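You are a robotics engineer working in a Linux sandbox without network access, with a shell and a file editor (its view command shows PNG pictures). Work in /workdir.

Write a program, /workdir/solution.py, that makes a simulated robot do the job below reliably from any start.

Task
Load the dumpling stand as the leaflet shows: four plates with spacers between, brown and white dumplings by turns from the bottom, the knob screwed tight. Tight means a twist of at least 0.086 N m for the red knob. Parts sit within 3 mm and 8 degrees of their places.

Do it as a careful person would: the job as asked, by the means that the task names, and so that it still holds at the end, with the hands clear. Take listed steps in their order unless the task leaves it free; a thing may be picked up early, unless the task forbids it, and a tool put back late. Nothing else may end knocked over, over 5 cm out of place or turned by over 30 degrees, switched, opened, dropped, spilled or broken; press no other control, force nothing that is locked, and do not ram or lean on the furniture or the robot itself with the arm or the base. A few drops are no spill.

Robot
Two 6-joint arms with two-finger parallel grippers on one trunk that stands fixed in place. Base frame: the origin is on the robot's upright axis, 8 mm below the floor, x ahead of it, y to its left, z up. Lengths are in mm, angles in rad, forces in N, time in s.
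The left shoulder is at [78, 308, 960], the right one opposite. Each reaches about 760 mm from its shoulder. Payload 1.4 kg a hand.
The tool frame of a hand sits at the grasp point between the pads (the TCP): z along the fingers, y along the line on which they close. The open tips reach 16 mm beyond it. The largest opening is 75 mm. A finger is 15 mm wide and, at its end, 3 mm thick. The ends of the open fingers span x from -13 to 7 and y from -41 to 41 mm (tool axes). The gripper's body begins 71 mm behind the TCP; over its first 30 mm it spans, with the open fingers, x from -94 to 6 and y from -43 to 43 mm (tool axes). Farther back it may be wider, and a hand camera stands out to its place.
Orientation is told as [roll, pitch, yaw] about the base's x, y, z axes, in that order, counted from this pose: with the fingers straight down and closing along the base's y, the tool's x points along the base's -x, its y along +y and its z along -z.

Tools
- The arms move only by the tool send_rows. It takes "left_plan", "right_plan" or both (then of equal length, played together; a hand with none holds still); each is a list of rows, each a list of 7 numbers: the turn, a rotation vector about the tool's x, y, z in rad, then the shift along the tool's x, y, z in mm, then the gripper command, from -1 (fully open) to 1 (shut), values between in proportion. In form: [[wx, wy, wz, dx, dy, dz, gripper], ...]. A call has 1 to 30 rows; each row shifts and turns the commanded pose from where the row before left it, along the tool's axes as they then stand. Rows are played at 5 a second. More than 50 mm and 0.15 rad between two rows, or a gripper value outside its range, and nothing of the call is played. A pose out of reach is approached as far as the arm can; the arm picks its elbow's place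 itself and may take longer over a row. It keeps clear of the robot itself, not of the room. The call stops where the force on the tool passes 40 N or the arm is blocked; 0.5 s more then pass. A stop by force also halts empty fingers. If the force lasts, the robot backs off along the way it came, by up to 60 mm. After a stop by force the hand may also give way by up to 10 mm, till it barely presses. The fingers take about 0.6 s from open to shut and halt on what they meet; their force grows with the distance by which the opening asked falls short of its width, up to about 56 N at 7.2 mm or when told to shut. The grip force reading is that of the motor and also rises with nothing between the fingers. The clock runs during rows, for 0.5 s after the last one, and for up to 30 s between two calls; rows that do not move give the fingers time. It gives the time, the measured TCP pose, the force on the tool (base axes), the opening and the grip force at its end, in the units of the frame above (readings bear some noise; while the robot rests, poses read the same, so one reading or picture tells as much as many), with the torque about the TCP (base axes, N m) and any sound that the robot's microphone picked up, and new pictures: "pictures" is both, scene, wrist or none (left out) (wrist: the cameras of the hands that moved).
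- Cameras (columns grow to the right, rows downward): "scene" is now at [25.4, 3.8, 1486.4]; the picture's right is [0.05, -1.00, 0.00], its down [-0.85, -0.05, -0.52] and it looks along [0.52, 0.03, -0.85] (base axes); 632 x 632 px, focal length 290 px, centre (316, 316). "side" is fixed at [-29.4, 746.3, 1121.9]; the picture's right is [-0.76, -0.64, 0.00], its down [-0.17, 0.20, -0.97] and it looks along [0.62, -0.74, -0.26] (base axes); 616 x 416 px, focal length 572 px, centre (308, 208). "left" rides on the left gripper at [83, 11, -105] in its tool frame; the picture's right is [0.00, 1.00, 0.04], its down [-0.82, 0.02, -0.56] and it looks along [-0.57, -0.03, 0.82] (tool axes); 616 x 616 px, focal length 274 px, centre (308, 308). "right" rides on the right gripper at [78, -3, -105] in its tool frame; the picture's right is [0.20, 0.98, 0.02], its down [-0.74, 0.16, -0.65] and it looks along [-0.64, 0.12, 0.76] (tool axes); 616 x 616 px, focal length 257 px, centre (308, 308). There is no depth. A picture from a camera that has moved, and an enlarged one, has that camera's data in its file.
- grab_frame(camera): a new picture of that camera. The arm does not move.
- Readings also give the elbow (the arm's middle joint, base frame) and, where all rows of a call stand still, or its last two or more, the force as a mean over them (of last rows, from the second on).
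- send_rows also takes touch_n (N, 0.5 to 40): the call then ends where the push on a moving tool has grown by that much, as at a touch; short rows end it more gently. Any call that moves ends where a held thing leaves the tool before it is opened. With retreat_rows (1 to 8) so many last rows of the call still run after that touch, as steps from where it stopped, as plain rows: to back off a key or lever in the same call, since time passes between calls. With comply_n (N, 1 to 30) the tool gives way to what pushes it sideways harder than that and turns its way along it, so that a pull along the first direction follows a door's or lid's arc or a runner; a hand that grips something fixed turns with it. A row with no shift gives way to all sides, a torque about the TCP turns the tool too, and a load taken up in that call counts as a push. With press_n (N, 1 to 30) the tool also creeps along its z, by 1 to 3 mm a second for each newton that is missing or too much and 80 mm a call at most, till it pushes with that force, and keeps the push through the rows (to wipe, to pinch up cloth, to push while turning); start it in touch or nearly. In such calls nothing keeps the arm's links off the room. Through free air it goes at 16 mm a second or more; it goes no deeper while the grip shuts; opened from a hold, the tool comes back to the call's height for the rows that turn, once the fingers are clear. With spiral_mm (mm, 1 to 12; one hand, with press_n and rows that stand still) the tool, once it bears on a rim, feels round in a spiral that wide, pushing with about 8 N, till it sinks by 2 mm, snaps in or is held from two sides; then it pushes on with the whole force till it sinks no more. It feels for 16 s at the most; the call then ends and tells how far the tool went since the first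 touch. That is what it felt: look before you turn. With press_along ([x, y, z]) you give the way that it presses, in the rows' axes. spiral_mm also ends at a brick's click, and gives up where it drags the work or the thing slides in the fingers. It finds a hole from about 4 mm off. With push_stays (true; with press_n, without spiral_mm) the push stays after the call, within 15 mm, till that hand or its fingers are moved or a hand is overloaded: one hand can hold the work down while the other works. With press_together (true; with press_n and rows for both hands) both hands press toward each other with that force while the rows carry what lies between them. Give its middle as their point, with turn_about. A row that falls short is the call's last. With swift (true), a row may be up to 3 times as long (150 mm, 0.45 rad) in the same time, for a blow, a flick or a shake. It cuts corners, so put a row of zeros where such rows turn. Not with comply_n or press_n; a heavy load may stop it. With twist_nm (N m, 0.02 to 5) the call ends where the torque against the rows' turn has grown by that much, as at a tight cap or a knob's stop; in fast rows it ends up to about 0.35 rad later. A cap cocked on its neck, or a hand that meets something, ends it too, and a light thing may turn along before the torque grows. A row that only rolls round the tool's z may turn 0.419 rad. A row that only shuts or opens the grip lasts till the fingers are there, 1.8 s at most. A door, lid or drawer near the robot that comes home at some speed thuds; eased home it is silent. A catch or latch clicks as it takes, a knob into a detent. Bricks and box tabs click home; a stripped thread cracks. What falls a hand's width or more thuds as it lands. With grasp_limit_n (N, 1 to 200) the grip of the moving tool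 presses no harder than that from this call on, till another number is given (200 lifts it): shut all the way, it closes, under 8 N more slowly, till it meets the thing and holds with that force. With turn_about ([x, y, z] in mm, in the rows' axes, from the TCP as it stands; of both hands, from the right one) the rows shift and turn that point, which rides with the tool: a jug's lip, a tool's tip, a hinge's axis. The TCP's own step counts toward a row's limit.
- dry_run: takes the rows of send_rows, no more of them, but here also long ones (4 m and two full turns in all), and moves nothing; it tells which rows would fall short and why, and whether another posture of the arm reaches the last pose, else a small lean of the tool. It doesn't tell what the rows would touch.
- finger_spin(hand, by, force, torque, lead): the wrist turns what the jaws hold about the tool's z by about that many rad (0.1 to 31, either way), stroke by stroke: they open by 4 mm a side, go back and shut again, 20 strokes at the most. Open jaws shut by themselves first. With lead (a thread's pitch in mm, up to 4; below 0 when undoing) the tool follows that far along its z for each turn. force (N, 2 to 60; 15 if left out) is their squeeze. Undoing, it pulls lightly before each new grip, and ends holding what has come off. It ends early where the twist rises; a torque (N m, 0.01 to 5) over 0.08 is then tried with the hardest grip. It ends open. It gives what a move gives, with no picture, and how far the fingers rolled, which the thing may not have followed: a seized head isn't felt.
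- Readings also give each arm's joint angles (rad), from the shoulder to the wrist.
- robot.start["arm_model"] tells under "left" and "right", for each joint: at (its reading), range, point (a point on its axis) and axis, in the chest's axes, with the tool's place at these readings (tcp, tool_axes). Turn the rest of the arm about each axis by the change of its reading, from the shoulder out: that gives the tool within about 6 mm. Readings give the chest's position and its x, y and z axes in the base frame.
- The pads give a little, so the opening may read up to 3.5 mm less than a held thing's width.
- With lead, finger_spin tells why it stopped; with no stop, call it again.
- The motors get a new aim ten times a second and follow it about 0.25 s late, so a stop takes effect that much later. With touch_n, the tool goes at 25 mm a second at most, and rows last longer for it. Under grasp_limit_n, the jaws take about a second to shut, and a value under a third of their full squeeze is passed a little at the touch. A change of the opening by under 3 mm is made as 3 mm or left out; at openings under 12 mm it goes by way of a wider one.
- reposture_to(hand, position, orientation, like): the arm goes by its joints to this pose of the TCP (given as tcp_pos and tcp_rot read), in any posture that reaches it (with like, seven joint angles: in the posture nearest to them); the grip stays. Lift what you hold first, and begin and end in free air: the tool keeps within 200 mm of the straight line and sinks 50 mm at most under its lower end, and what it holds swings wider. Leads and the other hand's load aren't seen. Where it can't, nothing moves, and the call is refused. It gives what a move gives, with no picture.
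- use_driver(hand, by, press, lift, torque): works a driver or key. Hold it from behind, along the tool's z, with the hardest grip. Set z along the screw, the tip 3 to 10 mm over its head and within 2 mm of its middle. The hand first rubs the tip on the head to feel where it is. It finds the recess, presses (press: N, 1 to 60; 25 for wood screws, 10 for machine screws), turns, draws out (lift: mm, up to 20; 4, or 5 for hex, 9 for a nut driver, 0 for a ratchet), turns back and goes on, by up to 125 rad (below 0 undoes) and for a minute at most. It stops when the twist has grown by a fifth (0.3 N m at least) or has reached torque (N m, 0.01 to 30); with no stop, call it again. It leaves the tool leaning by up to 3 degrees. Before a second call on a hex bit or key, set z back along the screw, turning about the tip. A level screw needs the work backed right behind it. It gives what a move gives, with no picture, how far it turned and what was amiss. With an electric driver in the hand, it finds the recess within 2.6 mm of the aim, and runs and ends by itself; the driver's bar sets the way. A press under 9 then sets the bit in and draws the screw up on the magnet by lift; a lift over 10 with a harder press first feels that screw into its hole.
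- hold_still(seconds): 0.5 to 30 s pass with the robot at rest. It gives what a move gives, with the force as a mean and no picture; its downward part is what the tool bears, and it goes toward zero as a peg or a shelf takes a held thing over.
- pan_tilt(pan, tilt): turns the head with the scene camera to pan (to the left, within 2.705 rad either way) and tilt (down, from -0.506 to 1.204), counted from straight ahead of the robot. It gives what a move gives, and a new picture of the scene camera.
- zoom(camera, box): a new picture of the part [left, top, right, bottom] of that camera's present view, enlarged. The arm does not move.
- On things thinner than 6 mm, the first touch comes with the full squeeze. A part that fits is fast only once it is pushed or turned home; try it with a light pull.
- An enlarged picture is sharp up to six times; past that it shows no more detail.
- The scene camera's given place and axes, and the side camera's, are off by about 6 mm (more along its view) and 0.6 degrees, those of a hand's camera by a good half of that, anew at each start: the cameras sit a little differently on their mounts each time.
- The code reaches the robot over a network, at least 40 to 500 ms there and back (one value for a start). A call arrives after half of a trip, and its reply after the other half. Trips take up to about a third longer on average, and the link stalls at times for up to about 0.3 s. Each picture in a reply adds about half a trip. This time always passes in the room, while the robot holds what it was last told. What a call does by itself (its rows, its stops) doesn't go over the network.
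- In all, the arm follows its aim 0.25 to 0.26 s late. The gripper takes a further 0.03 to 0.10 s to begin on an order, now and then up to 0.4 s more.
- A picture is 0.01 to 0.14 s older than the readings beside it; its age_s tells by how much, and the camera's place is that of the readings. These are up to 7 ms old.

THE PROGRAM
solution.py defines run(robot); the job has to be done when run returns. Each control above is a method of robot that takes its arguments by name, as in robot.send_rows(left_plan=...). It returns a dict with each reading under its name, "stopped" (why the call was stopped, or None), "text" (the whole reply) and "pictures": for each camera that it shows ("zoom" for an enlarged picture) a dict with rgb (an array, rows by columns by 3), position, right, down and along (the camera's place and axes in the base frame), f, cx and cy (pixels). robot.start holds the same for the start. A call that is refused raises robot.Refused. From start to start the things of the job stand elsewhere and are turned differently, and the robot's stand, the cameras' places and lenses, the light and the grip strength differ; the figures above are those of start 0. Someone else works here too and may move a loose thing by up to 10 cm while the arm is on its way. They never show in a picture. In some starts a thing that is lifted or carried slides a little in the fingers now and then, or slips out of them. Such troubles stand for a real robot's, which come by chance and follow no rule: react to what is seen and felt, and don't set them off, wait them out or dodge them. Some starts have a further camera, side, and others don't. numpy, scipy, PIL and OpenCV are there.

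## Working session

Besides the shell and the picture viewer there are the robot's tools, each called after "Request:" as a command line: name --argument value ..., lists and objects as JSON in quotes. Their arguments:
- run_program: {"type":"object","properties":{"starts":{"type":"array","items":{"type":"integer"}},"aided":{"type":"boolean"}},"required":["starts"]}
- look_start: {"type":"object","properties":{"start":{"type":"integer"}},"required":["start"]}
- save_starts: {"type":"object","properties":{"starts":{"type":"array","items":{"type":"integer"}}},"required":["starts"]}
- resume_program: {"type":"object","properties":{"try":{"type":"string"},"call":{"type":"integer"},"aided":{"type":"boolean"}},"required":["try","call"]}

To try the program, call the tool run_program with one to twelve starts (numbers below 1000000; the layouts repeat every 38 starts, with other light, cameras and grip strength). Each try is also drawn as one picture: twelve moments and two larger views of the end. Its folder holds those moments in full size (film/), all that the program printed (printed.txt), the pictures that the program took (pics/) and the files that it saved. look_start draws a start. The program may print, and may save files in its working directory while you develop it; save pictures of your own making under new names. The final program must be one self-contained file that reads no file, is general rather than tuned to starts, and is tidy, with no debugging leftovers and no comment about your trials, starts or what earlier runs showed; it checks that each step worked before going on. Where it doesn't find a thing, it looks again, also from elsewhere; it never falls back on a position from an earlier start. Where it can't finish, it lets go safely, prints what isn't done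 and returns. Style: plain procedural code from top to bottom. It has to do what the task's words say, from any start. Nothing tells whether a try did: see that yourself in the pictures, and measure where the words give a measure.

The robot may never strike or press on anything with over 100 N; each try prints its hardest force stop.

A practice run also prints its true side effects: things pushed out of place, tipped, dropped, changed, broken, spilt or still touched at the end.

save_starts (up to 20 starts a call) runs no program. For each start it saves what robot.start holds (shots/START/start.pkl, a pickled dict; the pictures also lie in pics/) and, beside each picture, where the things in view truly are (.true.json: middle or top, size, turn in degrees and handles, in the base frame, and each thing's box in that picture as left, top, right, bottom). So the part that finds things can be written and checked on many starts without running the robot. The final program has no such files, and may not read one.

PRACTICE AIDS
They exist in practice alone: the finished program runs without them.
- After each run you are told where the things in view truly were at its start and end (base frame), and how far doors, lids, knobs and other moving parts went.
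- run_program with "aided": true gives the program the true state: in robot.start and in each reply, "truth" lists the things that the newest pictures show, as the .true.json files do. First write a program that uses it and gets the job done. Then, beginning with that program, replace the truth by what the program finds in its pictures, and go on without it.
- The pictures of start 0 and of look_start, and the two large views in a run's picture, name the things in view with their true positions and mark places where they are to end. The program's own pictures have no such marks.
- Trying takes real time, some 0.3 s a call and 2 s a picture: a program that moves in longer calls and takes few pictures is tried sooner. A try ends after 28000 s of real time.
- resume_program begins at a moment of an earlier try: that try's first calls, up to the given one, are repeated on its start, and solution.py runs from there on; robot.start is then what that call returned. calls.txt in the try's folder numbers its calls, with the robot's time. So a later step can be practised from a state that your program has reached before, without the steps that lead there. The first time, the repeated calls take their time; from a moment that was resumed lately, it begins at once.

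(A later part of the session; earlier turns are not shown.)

```bash
cd /workdir && ls src && wc -l src/* && cat final.sh && cat src/4_motion.py
```

```text
1_geometry.py
2_model.py
3_vision.py
4_motion.py
5_task.py
9_dev.py
  218 src/1_geometry.py
  183 src/2_model.py
  360 src/3_vision.py
  230 src/4_motion.py
  868 src/5_task.py
   61 src/9_dev.py
 1920 total
#!/bin/sh
cat /workdir/src/[1-5]_*.py | grep -v -E '^\s*trace\(' | sed 's/for n in range(int(MOST_TURNS/for _ in range(int(MOST_TURNS/' > /workdir/solution.py
python3 -m py_compile /workdir/solution.py && awk 'length>120{print "long", NR}' /workdir/solution.py; grep -n -E '[^.]trace|DEV|nm\(' /workdir/solution.py; python3 -m pyflakes /workdir/solution.py 2>&1 | head; wc -l /workdir/solution.py


# ---------------------------------------------------------------- moving

BENCH_EDGE, BENCH_TOP = 210, 897
BENCH = np.array([(BENCH_EDGE, y, BENCH_TOP) for y in range(-600, 601, 15)])
STIFFNESS = np.array([80e3, 80e3, 80e3, 13e3, 10e3, 10e3])
FRICTION = np.array([.003, .011, .011, .009, .005, .005])
JERK = np.array([.0013, .0022, .0025, .0025, .002, .0015])
STAND_WEIGHT, PART_WEIGHT = 6.3, .45


def joints_for(side, T):
    """The true joint angles for a true tool pose, and the margin that the motors have to their limits."""
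    arm = ARMS[side]
    q, span = solve(inv(where(arm['on'])) @ T)
    motor = q - arm['basis'] @ arm['errors']
    return q, min(span, (JOINT_LIMITS - abs(motor)).min())


def radial(side, point):
    return bearing(point[:2] - arm_base(side)[:2, 3])


def surroundings(side, gap, load=(), ignore=(), other_at=None):
    """What an arm and its load have to keep clear of, with the other hand where it is or at the given poses."""
    other = ARMS[OTHER[side]]
    skip = list(ignore) + held(side) + LOADED * carries_stand(side)
    points = [BENCH, apply(where(MODEL['board']), MODEL['tray'])]
    points += [apply(sized(where(part)), SKINS[part['kind']]) for part in known_parts()
               if not any(part is one for one in skip)]
    postures = [other['frames']] if other_at is None else [chain(joints_for(OTHER[side], T)[0]) for T in other_at]
    for frames, (joint, body) in itertools.product(postures, arm_solids(OTHER[side], other['gap'])):
        corners = body['corners'] + 15 * np.sign(body['corners'] - body['centre'])
        points.append(apply(where(other['on']) @ frames[joint], (2 * corners + corners[:, None]).reshape(-1, 3) / 3))
    bodies = [(joint, np.eye(4), body) for joint, body in arm_solids(side, gap)]
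    bodies += [(6, sized(part['pose']), body) for part in load for body in SOLIDS[part['kind']]]
    return {'side': side, 'points': cKDTree(np.vstack(points)), 'bodies': bodies, 'floor': where(MODEL['board'])[2, 3]}


def clearance(around, T, enough=30):
    """The free room round the arm at a tool pose; below zero in a collision or out of reach."""
    q, margin = joints_for(around['side'], T)
    room = min(enough, 400 * (margin - .025))
    if room < -30:
        return room
    frames, base = chain(q), where(ARMS[around['side']]['on'])
    for joint, pose, body in around['bodies']:
        F = base @ frames[joint] @ pose
        corners = apply(F, body['corners'])
        room = min(room, corners[:, 2].min() - around['floor'],
                   np.maximum(corners[:, 0] - BENCH_EDGE, corners[:, 2] - BENCH_TOP).min())
        near = around['points'].query_ball_point(apply(F, body['centre']), body['reach'] + enough)
        if near:
            planes = body['planes'] @ inv(F)
            room = min(room, (around['points'].data[near] @ planes[:, :3].T + planes[:, 3]).max(1).min())
    return room


def route(around, start, goal):
    """A free way between two tool poses: straight if it can be, else over points tried at random."""
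    ends = [(T, clearance(around, T)) for T in (start, goal)]

    def free(A, B, margin):
        path = between(A, B, 10, .05)
        return all(clearance(around, path[i]) >= min([margin] + [room - 1 + .12 * norm((path[i] - T)[:3, 3])
                                                                 for T, room in ends])
                   for i in [-1, *RNG.permutation(len(path) - 1)])

    ways = ([[start]], [[goal]])
    stops = [start, goal] if free(start, goal, 25) else None
    for attempt in range(900):
        if stops:
            return [T for A, B in zip(stops, stops[1:]) for T in between(A, B, 10, .05)]
        margin, wide = 25 * .998 ** attempt, min(1, .3 + attempt / 40) * RNG.uniform(.15, 1)
        via = start @ motion(vector(inv(start) @ goal) * np.clip(RNG.uniform(-.4, 1.4), 0, 1))
        via = shift(*wide * RNG.uniform([-150, -120, -20], [80, 120, 260])) @ via
        via = via @ motion(np.r_[0, 0, 0, RNG.normal(0, .25 * wide ** 2, 3)])
        for known in ways:
            known.sort(key=lambda way: norm((way[-1] - via)[:3, 3]) + 60 * len(way))
        links = [next((way + [via] for way in known[:5] if free(way[-1], via, margin)), None) for known in ways]
        for known, link in zip(ways, links):
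            known += [link] if link else []
        stops = links[0] + links[1][-2::-1] if all(links) else None
    raise RuntimeError(f"the {around['side']} arm finds no free way")


def way_out(around, T):
    """A pose above and behind a grip, from which the hand comes and goes most freely."""
    options = [raised(T, up) @ shift(0, 0, -back) for up, back in ((35, 20), (45, 0), (20, 40), (5, 55))]
    return max(options, key=lambda out: sum(clearance(around, P, 12) for P in between(T, out, 12)))


def send(robot, side, aims, **options):
    """Plays a list of motor aims, one a row."""
    arm = ARMS[side]
    rows = []
    for q in aims:
        for T in between(arm['aim'], arm_base(side) @ chain(q)[6], 48, .145):
            v = vector(inv(arm['aim']) @ T)
            rows.append([round(float(x), 9) for x in (*v[3:], *v[:3], arm['grip'])])
            arm['aim'] = T
    arm['aim'] = arm_base(side) @ chain(aims[-1])[6]
    for first in range(0, len(rows), 30):
        reply = take_readings(robot.send_rows(**{side + '_plan': rows[first:first + 30]}, **options))
        if reply['stopped']:
            for each in SIDE:
                ARMS[each]['aim'] = read_tool(reply, each)
            raise RuntimeError(f"the {side} arm was stopped: {reply['stopped']}")
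        if 'out of reach' in reply['text']:
            arm['aim'] = arm_base(side) @ chain(arm['q'] + arm['sag'])[6]
            raise RuntimeError(f'the {side} arm fell short of its aim')
    return reply


def anchor(robot, side):
    """States a resting arm's aim outright, as small errors add up over many rows."""
    arm = ARMS[side]
    T = arm_base(side) @ chain(arm['q'] + arm['sag'])[6]
    angles = Rotation.from_matrix((T @ DOWN)[:3, :3]).as_euler('xyz')
    with contextlib.suppress(robot.Refused):
        take_readings(robot.reposture_to(hand=side, position=T[:3, 3].tolist(), orientation=angles.tolist(),
                                         like=arm['posture']))
        arm['aim'] = T


def drive(robot, side, targets, learn=.3, push=0, **options):
    """Moves through true joint angles, aiming ahead by the joints' friction, the load and a push downward."""
    arm = ARMS[side]
    push -= (STAND_WEIGHT + PART_WEIGHT * len(LOADED)) * carries_stand(side)
    offset = arm['basis'] @ arm['errors']
    reached, ways, aims = arm['q'] + offset, np.zeros(6), []
    for target in targets:
        moving = abs(target - reached) > 2e-4
        ways = np.where(moving, np.sign(target - reached), ways)
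        reached = np.where(moving, target, reached)
        motor = reached - offset + np.eye(6)[0] * abs(ways[0]) * (ways[0] + arm['play']) * GEAR_PLAY
        frames = chain(reached)
        torques = -push * frames[6][2, :3] @ jacobian(frames)[:3]
        aims.append(motor + arm['sag'] + ways * arm['friction'] + torques / STIFFNESS)
    reply = send(robot, side, aims + aims[-1:], **options)
    short = (motor - arm['q']) * np.where(ways == 0, 2 * (abs(motor - arm['q']) > .003), 1)
    lesson = learn * np.clip(short, -.01, .01)
    arm['sag'] = np.clip(arm['sag'] + lesson, -.04, .04)
    arm['friction'] = np.clip(arm['friction'] + ways * lesson / 5, .5 * FRICTION, 2 * FRICTION)
    trace('drive', side, len(targets), ways, short, arm['sag'], arm['friction'])
    return reply


def follow(robot, side, path, **options):
    return drive(robot, side, [joints_for(side, T)[0] for T in path], **options)


def glide(robot, side, goal, step=6, **options):
    """A straight, slow move."""
    return follow(robot, side, between(where(ARMS[side]), goal, step, step / 100), **options)


def travel(robot, side, goal):
    """A move through free air that speeds up and slows down gently."""
    arm = ARMS[side]
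    if norm(vector(inv(where(arm)) @ goal) / np.repeat([12, .06], 3)) < 1:
        return
    around = surroundings(side, max(arm['gap'], 37.5 * (1 - arm['grip'])), held(side))
    path = [where(arm)] + route(around, where(arm), goal)
    joints = np.array([joints_for(side, T)[0] for T in path])
    t = np.linspace(0, 1, min(29, len(path) // 2 + 4))[1:]
    at = (3 * t ** 2 - 2 * t ** 3) * (len(path) - 1)
    drive(robot, side, np.array([np.interp(at, range(len(path)), column) for column in joints.T]).T)


def settle(robot, side, goal, across=.7, height=1., tries=10):
    """Nudges the fewest joints that it takes until the tool is that near the goal."""
    arm = ARMS[side]
    weight = np.kron(np.eye(2), goal[:3, :3]) / np.array([across, across, height, .015, .015, .04])[:, None]
    for attempt in range(tries):
        miss = weight @ vector(inv(where(arm)) @ goal)
        if norm(miss) < 1.2 + attempt / 10:
            break
        J = weight @ jacobian(arm['frames'])
        options = []
        for use in itertools.product((0, 1), repeat=6):
            step = np.linalg.lstsq(J * use, miss, rcond=None)[0] * use
            options.append((norm(miss - J @ step) ** 2 + norm(J * JERK * use) ** 2, step))
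        step = min(options[1:], key=lambda option: option[0])[1]
        drive(robot, side, [arm['q'] + arm['basis'] @ arm['errors'] + step], .5)
    trace('settle', side, attempt, (goal - where(arm))[:3, 3])
    return norm((goal - where(arm))[:3, 3])


def dip(robot, side, depth):
    """Lowers the tool by the shoulder alone, which keeps it from straying sideways."""
    arm = ARMS[side]
    step = np.eye(6)[1] * depth / (norm(arm['pose'][:2, 3]) - 20)
    drive(robot, side, [arm['q'] + arm['basis'] @ arm['errors'] + step * k / 5 for k in range(1, 6)], 0)


def ease_off(robot, side):
    """Takes back whatever the arm pushes with. Gives its aim."""
    rest = [ARMS[side]['q'] + ARMS[side]['sag']]
    send(robot, side, rest)
    return rest


def set_fingers(robot, side, gap, force=200, rest=None):
    """Moves the fingers, with the arm at rest."""
    rest = rest or ease_off(robot, side)
    ARMS[side]['grip'] = 1 - min(gap, 75) / 37.5
    send(robot, side, rest * 3, grasp_limit_n=force)


def snap(robot, name, point=None, width=0):
    """Takes a picture, enlarged to that width round a point if one is given."""
    if point is None:
        return prepare(name, robot.grab_frame(camera=name)['pictures'][name])
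    whole = MODEL['views'][name]
    ray = apply(inv(where(CAMERAS[name])), point)
    size = min(whole['rgb'].shape[:2])
    half = np.clip(whole['f'] * width / 2 / max(ray[2], 1), size / 12, size / 2)
    u, v = np.clip(project(whole, ray), half, size - half)
    reply = robot.zoom(camera=name, box=[int(u - half), int(v - half), int(u + half), int(v + half)])
    return prepare(name, reply['pictures']['zoom'])


def look(robot, names, point=None, width=0):
    """Fits the model to a new picture from each of these cameras, and marks the parts that they show."""
    for part in PARTS:
        part['seen'] = False
    for name in names:
        study(snap(robot, name, point, width))
```

```bash
cd /workdir && cat src/5_task.py | head -c 29000
```

```text
# ---------------------------------------------------------------- getting to know the scene

def park(robot, side):
    travel(robot, side, shift(230, 470 * SIDE[side], 1030) @ attitude(40 * DEG * SIDE[side], 15 * DEG))


def view(robot, side, point, distance, swing, tilt, other_at=()):
    """Brings an empty hand's camera to about that view of a point, clear of where the other hand is and will be."""
    around = surroundings(side, 75, other_at=[where(ARMS[OTHER[side]]), *other_at])
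    options = []
    for far, aside, lean in itertools.product((0, 40, 80, 120, 160, -40), (0, -12, 12, -24, 24), (0, -10, 10, 20)):
        T = (shift(*point) @ attitude(radial(side, point) - SIDE[side] * (swing + aside) * DEG, (tilt + lean) * DEG)
             @ shift(.34 * (distance + far) - 83, 0, 105 - .94 * (distance + far)))
        options.append((3 * clearance(around, T, 30) - abs(far) / 4 - abs(aside) - lean ** 2 / 10, T))
    ARMS[side]['grip'] = -1
    travel(robot, side, max(options, key=lambda option: option[0])[1])


def watch(robot, side, other_at=()):
    view(robot, side, on_rod(110 + 10 * len(tiers())), 350, 30, 42, other_at)


def doubt_stand(slack=2):
    """After a touch the stand may stand a little elsewhere, and its plates may have turned or tipped."""
    stand = MODEL['stand']
    T = where(stand)
    attach(stand, MODEL['board'], shift(*T[:2, 3], 0) @ turn(2, bearing(T[:3, 0])), [slack, slack, .7, .003, .003, .02])
    for plate in tiers():
        loosen(plate, np.array([.1, .1, .05, .01, .01, .02]) * (2.5 if plate is tiers()[-1] else 1))


def survey(robot):
    """Looks the table over with the arms aside, and finds every part that is not where it was."""
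    stand = MODEL['stand']
    for side in SIDE:
        park(robot, side)
    regions = [np.array([450, y, 750]) for y in (0, 230, -230, 450, -450)]
    if 'home' in stand:
        regions[0] = on_rod(30)
    pictures = [snap(robot, 'scene', region, 540) for region in regions]
    if LOADED and match(pictures[0], tiers()[-1])[0] < .55:
        doubt_stand(10)
        steps = range(-110, 111, 22)
        seek(pictures[0], stand, [shift(x, y, 0) for x in steps for y in steps], [stand] + LOADED[-5:])
        find_turn(pictures[0], tiers()[-1], -np.pi, np.pi)
    for part in PARTS:
        part.update(seen=False, doubts=0)
    for picture in pictures:
        study(picture)
    for part in parts(state='loose'):
        if not confirmed(part):
            part['state'] = 'missing'
    if LOADED:
        stand['state'] = 'loose'
    find_missing(pictures)
    for side, region in zip(itertools.cycle(SIDE), regions[:1] + regions):
        if parts(state='missing') and not held(side):
            view(robot, side, region, 350, 0, 10)
            picture = snap(robot, side, region, 540)
            study(picture)
            find_missing([picture])
            park(robot, side)
    find_tray(pictures)
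    if stand['state'] == 'missing':
        raise RuntimeError('the stand is nowhere to be seen')


def find_turn(picture, node, low, high):
    """Finds how far, between two angles, the stand or its top plate has turned."""
    loosen(node, [0, 0, 0, 0, 0, .06])
    moves = [turn(2, angle) for angle in np.linspace(low, high, int(abs(high - low) / (8 * DEG)) + 2)]
    plates = tiers()[-2:] if node is MODEL['stand'] else [node]
    seek(picture, node, moves, plates + [part for plate in plates for part in load_of(plate)])


def calibrate(robot):
    for side in SIDE:
        for offset, distance, swing, tilt in (((-40, 60, 0), 330, 0, 25), ((-60, 280, 0), 250, -30, 20),
                                              ((-40, -80, 0), 250, -25, 35), ((0, 120, 0), 230, 35, 40)):
            view(robot, side, on_rod(0) + np.multiply(offset, (1, SIDE[side], 1)), distance, swing, tilt)
            look(robot, [side])
        watch(robot, side)
        look(robot, [side])
    for part in parts(state='loose'):
        part['home'][:2] = middle(part)[:2]
        if part['doubts'] > 2:
            del part['home']


# ---------------------------------------------------------------- choosing grips

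PAD = shift(-1, 0, -10)
GRIP_HEIGHT = {'stand': 188.5, 'plate': 22, 'spacer': 19.5, 'dumpling': 18, 'knob': 34}
GRIP_WIDTH = {'stand': 8, 'plate': 18, 'spacer': 18, 'dumpling': 33.5, 'knob': 31}
GRIP_FORCE = {'stand': 200, 'plate': 40, 'spacer': 25, 'dumpling': .88, 'knob': 30}
JAW_STEP, TOUCH = 3, .22
TILTS = {'stand': (55, 70, 85), 'plate': (54.5, 53, 50, 45, 30, 10, -20), 'spacer': (54.5, 53, 50, 45, 30, 10, -20),
         'dumpling': (45, 50, 40, 55, 30, 0, -20, -30), 'knob': (52, 57, 45, 30, 10, -20)}
SWINGS = np.arange(-100, 101, 10) * DEG


def heading_of(T):
    return bearing(T[:3, 1]) - np.pi / 2


def gripping(part, heading, tilt):
    """The tool pose that has a part between the pads, the fingertips 8.5 mm lower but off its floor."""
    T = sized(where(part))
    point = apply(T, [0, 0, GRIP_HEIGHT[part['kind']]])
    if lean_of(where(part)) > 25 * DEG and part['kind'] != 'knob':
        point = middle(part) + [0, 0, 3]
    return shift(*point) @ shift(0, 0, 6 * (np.cos(tilt) + abs(np.sin(tilt))) - 8.5) @ attitude(heading, tilt) @ PAD


def placing(kind, in_hand, point, heading, lean=0):
    """The tool pose that rests a held part on a point, upright or with a lean toward the heading."""
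    T = turn(2, heading) @ turn(1, lean)
    if abs(lean) > 10 * DEG:
        corners = apply(sized(T), np.vstack([body['corners'] for body in SOLIDS[kind]]))
        T = shift(*-corners[:, :2].mean(0), -corners[:, 2].min()) @ T
    return shift(*point) @ T @ turn(2, -heading_of(inv(in_hand))) @ inv(in_hand)


def ease(around, poses, enough=10):
    """How good a set of poses is: by free room, by distance from the joints' limits and by a straight wrist."""
    room = min(clearance(around, T, enough) for T in poses)
    margin = min(joints_for(around['side'], T)[1] for T in poses)
    swing = wrap(heading_of(poses[0]) - radial(around['side'], poses[0][:3, 3]))
    score = room + 3 * min(room - 3, 0) + 15 * min(margin, .35) - 2 * swing ** 2
    return score + RNG.normal(0, max(MODEL['troubles'] - 1, 0)) if room > 0 else -np.inf


def spot(point, lift=35, lean=0):
    """A target: the point on which a part is to rest, from how high it comes down, and how it leans."""
    return {'point': point, 'lift': lift, 'lean': lean * DEG}


def best_heading(side, part, in_hand, target):
    """The score and the heading with which a part so held is best lowered onto a target."""
    kind, point = part['kind'], target['point']
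    ignore = [part] + (LOADED if kind == 'stand' else tiers())
    around = surroundings(side, GRIP_WIDTH[kind] * MODEL['scale'] + 7, ignore=ignore, other_at=[])
    options = []
    for heading in radial(side, point) + SWINGS:
        T = placing(kind, in_hand, point, heading, target['lean'])
        askew = wrap(bearing((T @ in_hand)[:3, 0]) - radial('right', point), 120 * DEG) * (kind == 'plate')
        options.append((ease(around, [T, raised(T, target['lift'])]) - 8 * abs(askew), heading))
    return max(options)


def best_grip(choices, targets):
    """The part, arm, heading, tilt and target that serve best, or None. What the tiers will hem in goes first."""
    best, found = -np.inf, None
    for part, side in itertools.product(choices, SIDE):
        kind = part['kind']
        around = surroundings(side, GRIP_WIDTH[kind] * MODEL['scale'] + 12, ignore=[part] + tiers() * on_stand(part))
        tilts, headings = TILTS[kind], radial(side, middle(part)) + SWINGS
        if lean_of(where(part)) > 25 * DEG:
            tilts, headings = range(-55, 56, 10), bearing(where(part)[:3, 2]) + np.array([0, np.pi])
        across = max(0, -SIDE[side] * (middle(part) - on_rod(0))[1] - 80) / 5
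        urgent = 1.5 * max(0, 105 - norm(middle(part) - on_rod(0)))
        for tilt in np.array(tilts) * DEG:
            picks = [(ease(around, [T, raised(T, 30)]) + urgent - across - 6 * (tilt < 35 * DEG), heading, T)
                     for heading in headings for T in [gripping(part, heading, tilt)]]
            for first, heading, T in sorted(picks, key=lambda pick: -pick[0])[:8 if kind == 'plate' else 2]:
                for target in targets if first + 15.3 > best else []:
                    score = first + best_heading(side, part, inv(T) @ where(part), target)[0]
                    if score > best:
                        best, found = score, (part, side, heading, tilt, target)
    trace('plan', best, found)
    return found


def on_stand(part):
    return bool(norm((middle(part) - on_rod(0))[:2]) < RADIUS['plate'] and middle(part)[2] > on_rod(25)[2])


def room_at(point, newcomer):
    """The distance from a point on the board to the nearest other loose part, less the overhang of a loaded stand."""
    def overhang(part):
        kinds = part['kind'], newcomer['kind']
        return ('stand' in kinds) * (12 if 'plate' in kinds else 23)

    return min([norm(point[:2] - middle(part)[:2]) - RADIUS[part['kind']] - overhang(part)
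                for part in parts(state='loose') if part is not newcomer] + [999])


def free_places(part):
    """The places that this part, or one as large, has left free, the nearest first."""
    homes = [apply(where(MODEL['board']), other['home']) for other in PARTS
             if 'home' in other and RADIUS[other['kind']] >= RADIUS[part['kind']]]
    homes = [home for home in homes if room_at(home, part) > .9 * RADIUS[part['kind']]]
    return sorted(homes, key=lambda home: norm(home - middle(part)) + abs(home[0] - 400))


def handy(part, point, target):
    """Whether the part could be brought to the target if it stood on that point."""
    pose = part['pose']
    part['pose'] = inv(where(part['on'])) @ shift(*point)
    grip = best_grip([part], [target])
    part['pose'] = pose
    return bool(grip)


# ---------------------------------------------------------------- picking and placing

def forget(part):
    """Has a part looked for anew. At its old place only a hand's camera will be believed."""
    MODEL['vacant'].append(middle(part))
    part['state'] = 'missing'


def behold(robot, side, part):
    """Whether a part shows where it should: to a hand's camera or, if something is in the way, to the others."""
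    part = tiers()[-1] if part is MODEL['stand'] and LOADED else part
    part['doubts'] = 0
    look(robot, [side])
    if not part['seen']:
        look(robot, [OTHER[side], 'scene'], middle(part), 300)
    return confirmed(part)


def squeeze(robot, side):
    """The grip force as a mean of several readings, more of them if there is any."""
    readings = [ARMS[side]['squeeze']]
    while len(readings) < (6 if max(readings) > TOUCH else 3):
        readings.append(take_readings(robot.hold_still(seconds=.5))[side + '_gripper_force'])
    trace('note', 'squeeze', ARMS[side]['gap'] - 34.5 * MODEL['scale'], readings)
    return np.mean(readings)


def pinch(robot, side, width):
    """Takes a soft part by one least step of the jaws. It begins just clear of the part, as else it would dent it."""
    arm = ARMS[side]
    rest = [arm['q'] + arm['sag']] * 3

    def ask(gap):
        arm['grip'] = 1 - gap / 37.5
        with contextlib.suppress(RuntimeError):
            send(robot, side, rest, grasp_limit_n=200)

    begin = width + 3.8
    for attempt in range(9):
        ask(begin + JAW_STEP)
        ask(arm['gap'] - .72 * JAW_STEP)
        clear = squeeze(robot, side) < TOUCH
        begin = arm['gap'] + (-1 if clear else 1)
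        if clear:
            ask(arm['gap'] - .72 * JAW_STEP)
            if squeeze(robot, side) > GRIP_FORCE['dumpling'] - .025 * attempt:
                return True
    return False


def clamp(robot, side, kind):
    """Shuts the fingers on a hard part, a second time if a stop has halted them. Gives whether they hold it."""
    arm, width = ARMS[side], GRIP_WIDTH[kind] * MODEL['scale']
    for _ in range(2):
        set_fingers(robot, side, 0, GRIP_FORCE[kind])
        trace('note', 'gap', arm['gap'], width, arm['squeeze'])
        if arm['gap'] < width + 3 or arm['squeeze'] > 1:
            return .7 * width < arm['gap'] < width + 3
        set_fingers(robot, side, max(width + 15, arm['gap'] + 4))
    return False


def pick(robot, part, side, heading, tilt):
    arm, kind = ARMS[side], part['kind']
    width = GRIP_WIDTH[kind] * MODEL['scale']
    arm['grip'] = 1 - (width + 15) / 37.5
    T = gripping(part, heading, tilt)
    out = (way_out(surroundings(side, width + 15, ignore=[part]), T) - T)[:3, 3]

    def goal(share):
        return shift(*share * out) @ gripping(part, heading, tilt)

    travel(robot, side, goal(1))
    loosen(part, np.r_[2 * norm(where(part)[:2, :3], axis=0), 0, 0, .03])
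    if not behold(robot, side, part):
        forget(part)
        raise RuntimeError(f'the {kind} is not where it was')
    if MODEL['troubles'] < 2 and any(other['doubts'] > 1.5 for other in parts(state='loose')):
        raise RuntimeError('something has been moved')
    glide(robot, side, goal(.45))
    settle(robot, side, goal(.45), 2, 3)
    glide(robot, side, raised(goal(0), 3), 4)
    behold(robot, side, part)
    settle(robot, side, goal(0), .9, .7)
    if not (pinch(robot, side, width) if kind == 'dumpling' else clamp(robot, side, kind)):
        raise RuntimeError(f'the fingers did not get hold of the {kind}')
    in_hand = inv(where(arm)) @ where(part)
    in_hand = shift(0, -apply(sized(in_hand), [0, 0, GRIP_HEIGHT[kind]])[1], 0) @ in_hand
    attach(part, arm, in_hand, [1, 1, .7, .03, .03, .05]).update(state='held', side=side)
    glide(robot, side, raised(where(arm), 30))
    if kind == 'dumpling' and squeeze(robot, side) < TOUCH:
        raise RuntimeError('the dumpling has slipped out')
    if LOADED and on_stand(part):
        doubt_stand()
        find_turn(snap(robot, OTHER[side], middle(tiers()[-1]), 200), tiers()[-1], -30 * DEG, 30 * DEG)
    picture = snap(robot, side)
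    if kind == 'plate':
        seek(picture, part, [turn(2, angle * DEG) for angle in range(-24, 25, 6)], [part])
    study(picture)


def rest_on(part, parent):
    attach(part, parent, inv(where(parent)) @ where(part), [1.5, 1.5, 2, .04, .04, .05])['state'] = 'loose'


def let_go(robot, side, rest=None):
    """Opens the fingers a little and draws them off."""
    set_fingers(robot, side, ARMS[side]['gap'] + 9, rest=rest)
    back_off(robot, side)


def back_off(robot, side):
    arm = ARMS[side]
    glide(robot, side, way_out(surroundings(side, arm['gap'], held(side)), where(arm)))


def stand_confirmed():
    bases = [MODEL['stand']] + tiers()[-1:]
    return any(map(confirmed, bases)) and all(base['doubts'] < 1.5 for base in bases)


def sight(robot, side, part, point, width):
    """Measures a held part, which may have slid in the fingers, against the stand."""
    for slack in (1, 3, 6):
        loosen(part, slack * np.array([.7, .7, 1, .025, .025, .025]))
        loosen(MODEL['stand'], [slack - 1, slack - 1, 0, 0, 0, 0])
        look(robot, [side, OTHER[side]], point, width)
        if confirmed(part) and stand_confirmed():
            return
    raise RuntimeError(f"the held {part['kind']} or the stand is not where it should be")


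def set_down(robot, side, part, target):
    """Puts the held part down on the board."""
    heading = best_heading(side, part, part['pose'], target)[1]
    goal = placing(part['kind'], part['pose'], target['point'], heading, target['lean'])
    travel(robot, side, raised(goal, 35))
    loosen(part, [1, 1, 1, .03, .03, .03])
    look(robot, [side])
    goal = placing(part['kind'], part['pose'], target['point'], heading, target['lean'])
    glide(robot, side, raised(goal, 8), 4)
    settle(robot, side, raised(goal, 3), 3, 1)
    dip(robot, side, 4)
    rest_on(part, MODEL['board'])
    let_go(robot, side)
    MODEL['vacant'].clear()
    if target['lean']:
        part['state'] = 'missing'


def set_aside(robot, choices, target):
    """Stands a part up at a free place, or at least lays it there, for a better grip the next time."""
    for leans, part in itertools.product(((0,), (22, -22), (90, -90)), choices):
        if part['kind'] == 'dumpling' or leans[0] == 0 or (leans[0] == 90 and part['kind'] != 'plate'):
            points = itertools.islice((point for point in free_places(part) if handy(part, point, target)), 4)
            grip = best_grip([part], [spot(point, lean=lean) for point in points for lean in leans])
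            if grip:
                pick(robot, *grip[:4])
                set_down(robot, grip[1], part, grip[4])
                survey(robot)
                return
    for part in choices:
        forget(part)
    raise RuntimeError(f"no {choices[0]['kind']} can be reached")


def make_room(robot):
    """Moves the stand, as little as will do, if it is out of an arm's reach or hemmed in."""
    stand = MODEL['stand']

    def fits(point, spare):
        far = max(norm(point[:2] - where(arm['on'])[:2, 3]) for arm in ARMS.values())
        rim = norm(MODEL['tray'][:, :2] - point[:2], axis=1).min(initial=999)
        return (far < 668 - spare and point[0] < stand['home'][0] + 40 - spare
                and room_at(point, stand) > 58 + spare and (rim > 62 or spare <= 0))

    leeway = max(0, 22 - 5 * MODEL['troubles']) if LOADED or parts(state='held') else 0
    if not (fits(on_rod(0), -leeway) or any(map(on_stand, parts(state='loose')))):
        for part in parts(state='held'):
            put_back(robot, part)
            survey(robot)
        steps = sorted(itertools.product(range(-160, 101, 5), range(-120, 121, 5), [0]), key=norm)
        points = (on_rod(0) + step for spare in (10, 3) for step in steps if fits(on_rod(0) + step, spare))
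        grip = best_grip([stand], [spot(point) for point in itertools.islice(points, 1)])
        if grip:
            pick(robot, *grip[:4])
            set_down(robot, grip[1], stand, grip[4])
            inspect(robot, 5)


def inspect(robot, slack=2):
    """Looks at the stand with both hands."""
    for side in sorted(SIDE, key=lambda side: norm(where(ARMS[side])[:2, 3] - on_rod(0)[:2])):
        watch(robot, side)
    doubt_stand(slack)
    for part in parts(kind='dumpling', state='placed'):
        loosen(part, [.5, .5, 0, 0, 0, 0])
    look(robot, SIDE, on_rod(95), 260)
    for plate in (tiers() + threaded('plate'))[-1:]:
        if not plate['seen']:
            find_turn(snap(robot, 'left', middle(plate), 200), plate, -np.pi, np.pi)
            look(robot, SIDE, on_rod(95), 260)


def fetch(robot, kind, colour, target):
    """Gets such a part into a hand so that it can go to the target. Gives arm, part, and heading and lean."""
    for _ in range(5):
        for part in parts(state='held'):
            options = []
            for lean in target['lean'] + np.array([0, .03, -.03]):
                score, heading = best_heading(part['side'], part, part['pose'], dict(target, lean=lean))
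                options.append((score - 100 * abs(lean), heading, lean))
            score, *hold = max(options)
            trace('note', 'hold', score, np.degrees(hold), 'tilt', 180 - lean_of(part['pose']) / DEG)
            if score > -np.inf:
                T = placing(kind, part['pose'], target['point'], *hold)
                watch(robot, OTHER[part['side']], [raised(T, up) for up in np.linspace(0, target['lift'] + 20, 4)])
                return part['side'], part, hold
            put_back(robot, part)
            survey(robot)
        choices = parts(kind=kind, colour=colour, state='loose')
        choices = [part for part in choices if on_stand(part)] or choices
        if not choices:
            raise RuntimeError(f'no further {colour} {kind} is to be seen')
        for side in SIDE:
            watch(robot, side)
            anchor(robot, side)
        grip = best_grip(choices, [target])
        if grip:
            pick(robot, *grip[:4])
        else:
            set_aside(robot, choices, target)
    raise RuntimeError(f'no {kind} can be brought to the stand')


def put_back(robot, part):
    targets = [spot(point, lean=lean) for point in free_places(part)[:4] for lean in (0, 90, -90)]
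    set_down(robot, part['side'], part, max(targets, key=lambda target: best_heading(
        part['side'], part, part['pose'], target)[0] - 30 * abs(target['lean'])))


# ---------------------------------------------------------------- loading the stand

CREEP = 2.5 * DEG  # a plate is dragged clockwise by about this much when the part above it is turned


def level(part):
    return apply(inv(sized(where(MODEL['stand']))), where(part)[:3, 3])[2]


def over_rod(part):
    return part['kind'] != 'stand' and norm(where(part)[:3, 3] - on_rod(level(part))) < 6


def stack_height():
    return COLLAR_TOP + sum(HEIGHT[part['kind']] for part in LOADED if part['kind'] in ('plate', 'spacer'))


def drop_on_rod(part):
    """Notes that a part which has left the fingers on the rod should have slid down to its seat."""
    knob = part['kind'] == 'knob'
    turned = bearing((inv(where(MODEL['stand'])) @ where(part))[:3, 0])
    seat = shift(0, 0, (ROD_TOP - 8 if knob else stack_height()) * MODEL['scale']) @ turn(2, turned)
    attach(part, MODEL['stand'], seat, [.4, .4, 1 + knob, .02, .02, .08]).update(state='loose', doubts=0)


def left_on_rod(robot, kind):
    """The part that an interrupted step has already got onto the rod, or None."""
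    for part in threaded(kind):
        inspect(robot)
        if not part['seen']:
            part['state'] = 'missing'
            raise RuntimeError(f'the {kind} is not on the rod')
        return part
    return None


def start_on_rod(robot, side, part, hold):
    """Brings the held part's hole over the rod's tip, and feels that it goes on."""
    def goal(height):
        return placing(part['kind'], part['pose'], on_rod(ROD_TOP + height), *hold)

    travel(robot, side, goal(22))
    sight(robot, side, part, on_rod(130), 280)
    for _ in range(5):
        settle(robot, side, goal(7), .9, 2)
        sight(robot, side, part, on_rod(ROD_TOP), 170)
        settle(robot, side, goal(2.5), .5, 1.5)
        dip(robot, side, 17)
        trace('note', 'dip', level(part) - ROD_TOP, (where(part)[:3, 3] - on_rod(ROD_TOP))[:2])
        if level(part) < ROD_TOP - (5 if part['kind'] == 'knob' else 8) and over_rod(part):
            return
        dip(robot, side, -16)
        doubt_stand()
    raise RuntimeError(f"the {part['kind']} does not go onto the rod")


def lower_on_rod(robot, side, part, hold, height):
    """Guides the held part down the rod, easing it where it jams. Gives whether it got to that height."""
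    for _ in range(3):
        for stage in np.linspace(level(part), height + 1, int(abs(level(part) - height) / 32) + 2)[1:]:
            glide(robot, side, placing(part['kind'], part['pose'], on_rod(stage), *hold), 3)
            if level(part) > stage + 12:
                break
        trace('note', 'lowered', level(part) - height)
        if level(part) < height + 7:
            return True
        dip(robot, side, -4)
        doubt_stand()
        sight(robot, side, part, middle(part), 260)
    return False


def thread(robot, kind, colour):
    """Lowers a plate or a spacer down the rod."""
    height = stack_height()
    side, part, hold = fetch(robot, kind, colour, spot(on_rod(height), ROD_TOP + 22 - height, -1))
    start_on_rod(robot, side, part, hold)
    lowered = lower_on_rod(robot, side, part, hold, height)
    drop_on_rod(part)
    let_go(robot, side)
    inspect(robot)
    trace('note', 'placed', part['seen'], part['pose'][:2, 3], level(part) - height, lean_of(part['pose']) / DEG)
    if part['doubts'] > .5 or not (part['seen'] or lowered):
        raise RuntimeError(f'the {kind} does not sit on the stand')
    return part


def well_point(plate, index):
    return apply(sized(where(plate)) @ WELLS[index], [0, 0, WELL_FLOOR])


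def off_place(part):
    """How far a part on the stand is from the middle of its well, or else from the rod."""
    places = [MODEL['scale'] * well[:2, 3] for well in WELLS] if part['kind'] == 'dumpling' else [0]
    return min(norm(part['pose'][:2, 3] - place) for place in places)


def well_angle(plate, index):
    """Where a well lies round the rod, counted from the side that faces the right arm."""
    return wrap(bearing(well_point(plate, index) - where(plate)[:3, 3]) - radial('right', on_rod(0)) - np.pi)


def poking(plate, angle, swing, tilt):
    """The right tool's pose that has its shut fingertips on the floor of a well at that angle."""
    toward = radial('right', on_rod(0))
    point = apply(shift(*where(plate)[:3, 3]) @ sized(turn(2, toward + angle)), [-WELL_RING - 5, 0, WELL_FLOOR])
    return shift(*point) @ attitude(toward + swing, tilt) @ shift(-6, 0, -15)


def plan_sweep(plate, sweep):
    """The swing and tilt of the hand for each angle of a sweep, changing gently and clear of rod and parts."""
    around = surroundings('right', 0, ignore=LOADED, other_at=[])
    holds = np.array(list(itertools.product(range(-48, 49, 6), range(40, 56, 3)))) * DEG
    change = (((holds - holds[:, None]) / [14 * DEG, 8 * DEG]) ** 2).sum(2)
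    costs, plans = np.zeros(len(holds)), [[]] * len(holds)
    for angle in sweep:
        room = np.array([clearance(around, raised(poking(plate, angle, *hold), 2)) for hold in holds])
        plans = [plans[before] + [hold] for before, hold in zip((costs + change).argmin(1), holds)]
        costs = (costs + change).min(1) + np.exp(np.minimum(10 - room, 40) / 2.5) + .3 * holds[:, 0] ** 2
    return np.array(plans[costs.argmin()])


def turn_plate(robot, plate, index, goal):
    """Turns the top plate with the right hand's shut fingertips in an empty well."""
    angle = well_angle(plate, index)
    sweep = np.linspace(*sorted([angle, goal]), int(abs(goal - angle) / (8 * DEG)) + 2)
    holds = plan_sweep(plate, sweep)

    def pose(at, height=0):
        return raised(poking(plate, at, *(np.interp(at, sweep, column) for column in holds.T)), height)

    watch(robot, 'left', [pose(at, height) for at in sweep for height in (0, 50)])
    ARMS['right']['grip'] = 1
    travel(robot, 'right', pose(angle, 40))
    look(robot, SIDE, middle(plate), 200)
    if not plate['seen']:
        raise RuntimeError('the top plate is not where it was')
    glide(robot, 'right', pose(angle, 5), 5)
    settle(robot, 'right', pose(angle, 2), 2, 1.2)
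    trace('note', 'drag', [round(min(clearance(surroundings('right', 0, ignore=LOADED), pose(a, h)) for a in np.linspace(angle, goal, 10))) for h in (2, 45)], (holds.T / DEG).round().astype(int).tolist())
    for _ in range(6):
        left = np.clip(goal - well_angle(plate, index), -70 * DEG, 70 * DEG)
        trace('note', 'turn left', left / DEG, 'slip', (angle - well_angle(plate, index)) / DEG)
        if abs(left) < 2 * DEG or abs(angle - well_angle(plate, index)) > 25 * DEG:
            break
        arc = np.linspace(angle, angle + left, int(abs(left) / (3 * DEG)) + 3)
        follow(robot, 'right', [pose(at) for at in np.r_[angle, angle, arc]], learn=0, push=.8)
        angle += left
        doubt_stand()
        picture = snap(robot, 'left', middle(plate), 200)
        find_turn(picture, plate, 0, left)
        study(picture)
    glide(robot, 'right', raised(where(ARMS['right']), 45))
    for part in load_of(plate):
        loosen(part, [1.2, 1.2, 0, 0, 0, 0])
    inspect(robot)
    if not plate['seen']:
        raise RuntimeError('the top plate did not turn as it should')


def take_back(robot, plate, part, empty):
    """Counts a dumpling as not yet set in, and turns it into reach by an empty well. Gives its well."""
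    if abs(well_angle(plate, part['well'])) > 90 * DEG:
        turn_plate(robot, plate, empty, -np.sign(well_angle(plate, empty)) * 60 * DEG)
    plate['redone'] += 1
    part['state'] = 'loose'
    LOADED[:] = [other for other in LOADED if other is not part]
    return part['well']


def present_well(robot, plate):
    """Turns the next well into reach; before the last dumpling, in line with the wells below."""
    empty = {0, 1, 2} - {part['well'] for part in load_of(plate)}
    for _ in range(4):
        in_line = -60 * DEG + wrap(well_angle(tiers()[0], 0) + CREEP + 60 * DEG, 120 * DEG) * (len(tiers()) > 1)
        goal, allowed = np.clip(in_line, -72 * DEG, -48 * DEG), 10 * DEG
        if len(empty) == 1:
            goal = min(in_line + 120 * DEG * (in_line < -45 * DEG), 75 * DEG)
            allowed = (2.5 if len(tiers()) > 1 else 10) * DEG
        index = min(empty, key=lambda i: abs(well_angle(plate, i) - .3 * goal))
        if any(map(on_stand, parts(state='loose'))):
            break
        for part in load_of(plate):
            if off_place(part) > 2.1 + .3 * plate['redone']:
                trace('note', 'CREPT', off_place(part))
                return take_back(robot, plate, part, index)
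        if abs(well_angle(plate, index) - goal) < allowed:
            break
        turn_plate(robot, plate, index, goal)
    return i
```

```bash
cd /workdir && cat src/5_task.py | tail -c +28990
```

```text
   return index


def lower_into_well(robot, side, part, hold, index):
    plate = tiers()[-1]

    def goal(height):
        return placing(part['kind'], part['pose'], well_point(plate, index) + [0, 0, height], *hold)

    travel(robot, side, goal(35))
    sight(robot, side, part, well_point(plate, index), 200)
    glide(robot, side, goal(6), 4)
    sight(robot, side, part, well_point(plate, index), 200)
    for allowed in (.7, .8, 1, 1.2):
        settle(robot, side, goal(1.8), .5, .9)
        rest = ease_off(robot, side)
        sight(robot, side, part, well_point(plate, index), 200)
        trace('note', 'hover', (goal(1.8) - where(ARMS[side]))[:3, 3])
        if plate['seen'] and norm((goal(1.8) - where(ARMS[side]))[:3, 3] * [1, 1, .4]) < allowed:
            break
    rest_on(part, plate)
    part['pose'] = shift(*part['pose'][:2, 3], WELL_FLOOR)
    let_go(robot, side, rest)


def set_in(robot, kind, colour):
    """Sets a dumpling into a well of the top plate, and anew if it is not in the middle."""
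    plate = tiers()[-1]
    index = plate['next'] = plate['next'] if parts(state='held') else present_well(robot, plate)
    for allowed in (1.4, 1.7, 2):
        side, part, hold = fetch(robot, kind, colour, spot(well_point(plate, index)))
        lower_into_well(robot, side, part, hold, index)
        inspect(robot)
        find_axis(snap(robot, side, middle(part), 200), part)
        trace('note', 'placed', part['seen'], off_place(part), part['pose'][2, 3], lean_of(part['pose']) / DEG, 'REDO' * bool(off_place(part) > allowed))
        if not part['seen'] or lean_of(part['pose']) > 6 * DEG:
            break
        if off_place(part) < allowed + .1 * MODEL['troubles']:
            part['well'] = index
            return part
    raise RuntimeError('the dumpling does not sit in the middle of its well')


# ---------------------------------------------------------------- the knob

TIGHT = .086
MOST_TURNS = 12


def set_knob(robot, kind, colour):
    side, knob, hold = fetch(robot, kind, colour, spot(on_rod(ROD_TOP - 8)))
    start_on_rod(robot, side, knob, hold)
    drop_on_rod(knob)
    let_go(robot, side)
    inspect(robot)
    trace('note', 'placed', knob['seen'], knob['pose'][:3, 3], level(knob), lean_of(knob['pose']) / DEG)
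    if not knob['seen']:
        raise RuntimeError('the knob does not sit on the rod')
    return knob


def plan_strokes(knob):
    """The arm, the tilt and the run of headings that turn the knob farthest clockwise in one stroke."""
    options = []
    for side, tilt in itertools.product(SIDE, np.arange(50, 76, 5) * DEG):
        around = surroundings(side, 60, ignore=[knob, MODEL['stand']], other_at=[])
        headings = radial(side, on_rod(0)) + np.arange(65, -66, -5) * DEG
        poses = [gripping(knob, heading, tilt) for heading in headings]
        free = [clearance(around, T) > 8 and margin > .15 and agility(q) > .36
                for T in poses for q, margin in [joints_for(side, T)]]
        for usable, group in itertools.groupby(zip(free, headings), key=lambda pair: pair[0]):
            stroke = [heading for _, heading in group]
            options.append((usable * len(stroke) - tilt, side, tilt, stroke))
    return max(options)[1:]


def turn_knob(robot, side, knob, path, push):
    """Turns the gripped knob under a push. Gives the angle by which the stand turned along, and the twist read."""
    before = bearing(where(tiers()[-2])[:3, 0])
    reply = follow(robot, side, path, learn=0, push=push)
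    doubt_stand()
    loosen(MODEL['stand'], [0, 0, 0, .01, .01, 0])
    loosen(knob, [.2, .2, .5, .005, .005, 0])
    picture = snap(robot, OTHER[side], on_rod(130), 280)
    find_turn(picture, MODEL['stand'], 0, wrap(heading_of(path[-1]) - heading_of(path[0])))
    study(picture)
    along = wrap(before - bearing(where(tiers()[-2])[:3, 0]))
    trace('note', 'knob turned', heading_of(path[-1]) / DEG, 'along', along / DEG, 'level', level(knob), 'lean', lean_of(where(MODEL['stand'])) / DEG, 'M', reply[side + '_moment'])
    return along, reply[side + '_moment'][2]


def grip_knob(robot, side, knob, heading, tilt):
    """Opens the fingers round the knob, swings them to a heading and shuts them."""
    set_fingers(robot, side, 60)
    swing = np.linspace(heading + wrap(heading_of(where(ARMS[side])) - heading), heading, 22)
    follow(robot, side, [gripping(knob, h, tilt) for h in swing])
    anchor(robot, side)
    doubt_stand()
    look(robot, SIDE, on_rod(130), 280)
    if not knob['seen']:
        raise RuntimeError('the knob is no longer on the rod')
    settle(robot, side, gripping(knob, heading, tilt), .9, 1.5)
    if not clamp(robot, side, 'knob'):
        raise RuntimeError('the fingers did not get hold of the knob')


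def screw_down(robot, knob):
    """Screws the knob onto the top plate's hub and on, until the twist drags the pressed-down stand along."""
    side, tilt, stroke = plan_strokes(knob)
    swing = stroke[0] - stroke[-1]
    trace('note', 'strokes', side, tilt / DEG, np.degrees(stroke)[[0, -1]])
    watch(robot, OTHER[side], [gripping(knob, heading, tilt) for heading in stroke[::2]])
    travel(robot, side, raised(gripping(knob, stroke[0], tilt), 20) @ shift(0, 0, -25))
    glide(robot, side, gripping(knob, stroke[0], tilt))
    dragged = firm = 0
    for n in range(int(MOST_TURNS * 2 * np.pi / swing)):
        grip_knob(robot, side, knob, stroke[0], tilt)
        trace('step', 20, n)
        path = [gripping(knob, heading, tilt) for heading in stroke]
        piece, push = (3, 7) if level(knob) < stack_height() + 1.6 else (13, 3)
        for first in range(0, len(path) - 1, piece):
            along, twist = turn_knob(robot, side, knob, path[first:first + piece + 1], push)
            flat = lean_of(where(MODEL['stand'])) < .7 * DEG
            dragged += along * (along > 2 * DEG and (flat or twist > 1.5 * TIGHT))
            firm = firm + 1 if twist > 2 * TIGHT else firm * (twist > TIGHT)
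            if dragged > 5 * DEG and level(knob) > stack_height() + 3:
                grip_knob(robot, side, knob, stroke[-1], tilt)
                turn_knob(robot, side, knob, [gripping(knob, heading, tilt) for heading in stroke[:-21:-1]], 0)
                raise RuntimeError('the knob jams above its seat')
            if firm > 1 and (min(along, dragged) > 3 * DEG or twist > 4.5 * TIGHT) or dragged > 25 * DEG:
                let_go(robot, side)
                return
    raise RuntimeError('the knob does not come tight')


# ---------------------------------------------------------------- the job

STEPS = [step for colour in ('brown', 'white', 'brown', 'white')
         for step in [('plate', 'steel')] + [('dumpling', colour)] * 3 + [('spacer', 'black')]]
STEPS[-1] = ('knob', 'red')
TRIES = 8


def free_hands(robot):
    """Feels what the hands still hold, lets go of what is on the rod, and draws back from what is near."""
    for side, arm in ARMS.items():
        anchor(robot, side)
        for part in held(side):
            lost = squeeze(robot, side) < TOUCH if part['kind'] == 'dumpling' else not clamp(robot, side, part['kind'])
            if over_rod(part) and MODEL['stand']['doubts'] < 1.5 and (lost or level(part) < ROD_TOP - 3):
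                drop_on_rod(part)
            elif lost:
                rest_on(part, MODEL['board'])
                part['state'] = 'missing'
        if arm['gap'] < 40 and not held(side):
            set_fingers(robot, side, arm['gap'] + 9)
        if clearance(surroundings(side, arm['gap']), where(arm)) < 15:
            back_off(robot, side)


def recover(robot):
    free_hands(robot)
    if MODEL['stand']['state'] == 'held':
        put_back(robot, MODEL['stand'])
    doubt_stand()
    survey(robot)


def persist(robot, action):
    """Does a step. After a mishap it frees the hands, looks where everything is, and does it again."""
    for troubles in range(TRIES):
        MODEL['troubles'] = troubles
        trace('step', len(LOADED), *(STEPS[len(LOADED)] if action is add_part else []))
        try:
            if troubles or any(part['doubts'] > 2 for part in parts(state='loose')):
                recover(robot)
            return action(robot)
        except (RuntimeError, ValueError, robot.Refused) as trouble:
            trace('note', 'TROUBLE', trouble, '' if isinstance(trouble, RuntimeError) else traceback.format_exc())
            reason = str(trouble)
    raise RuntimeError(reason)


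def add_part(robot):
    kind, colour = STEPS[len(LOADED)]
    make_room(robot)
    if kind == 'dumpling':
        part = set_in(robot, kind, colour)
    elif kind == 'knob':
        part = left_on_rod(robot, kind) or set_knob(robot, kind, colour)
        screw_down(robot, part)
    else:
        part = left_on_rod(robot, kind) or thread(robot, kind, colour)
    part['state'] = 'placed'
    LOADED.append(part)
    MODEL['vacant'].clear()


def load(robot):
    while len(LOADED) < len(STEPS):
        persist(robot, add_part)
    persist(robot, inspect)
    for part in LOADED:
        trace('note', 'final', nm(part), part['seen'], part['doubts'], off_place(part), lean_of(where(part)) / DEG)
        if part['doubts'] > 2 or off_place(part) > 3:
            print(f"Not sure: a {part['colour']} {part['kind']} may be out of its place.")


def withdraw(robot):
    """Puts down what is held and takes the hands clear."""
    free_hands(robot)
    for part in parts(state='held'):
        put_back(robot, part)
    for side in SIDE:
        park(robot, side)


def run(robot):
    build_model(robot.start)
    picture = take_readings(robot.pan_tilt(pan=0, tilt=1))['pictures']['scene']
    attach(CAMERAS['scene'], None, read_camera(picture), [5, 5, 8, .01, .01, .01])
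    try:
        persist(robot, survey)
        persist(robot, calibrate)
        load(robot)
    except RuntimeError as trouble:
        undone = ', '.join(f'{colour} {kind}' for kind, colour in STEPS[len(LOADED):])
        print(f"Stopped, as {trouble}. Not done: {undone or 'the last check'}.")
    try:
        withdraw(robot)
    except (RuntimeError, ValueError, robot.Refused) as trouble:
        print(f'The hands may not be clear: {trouble}.')
```

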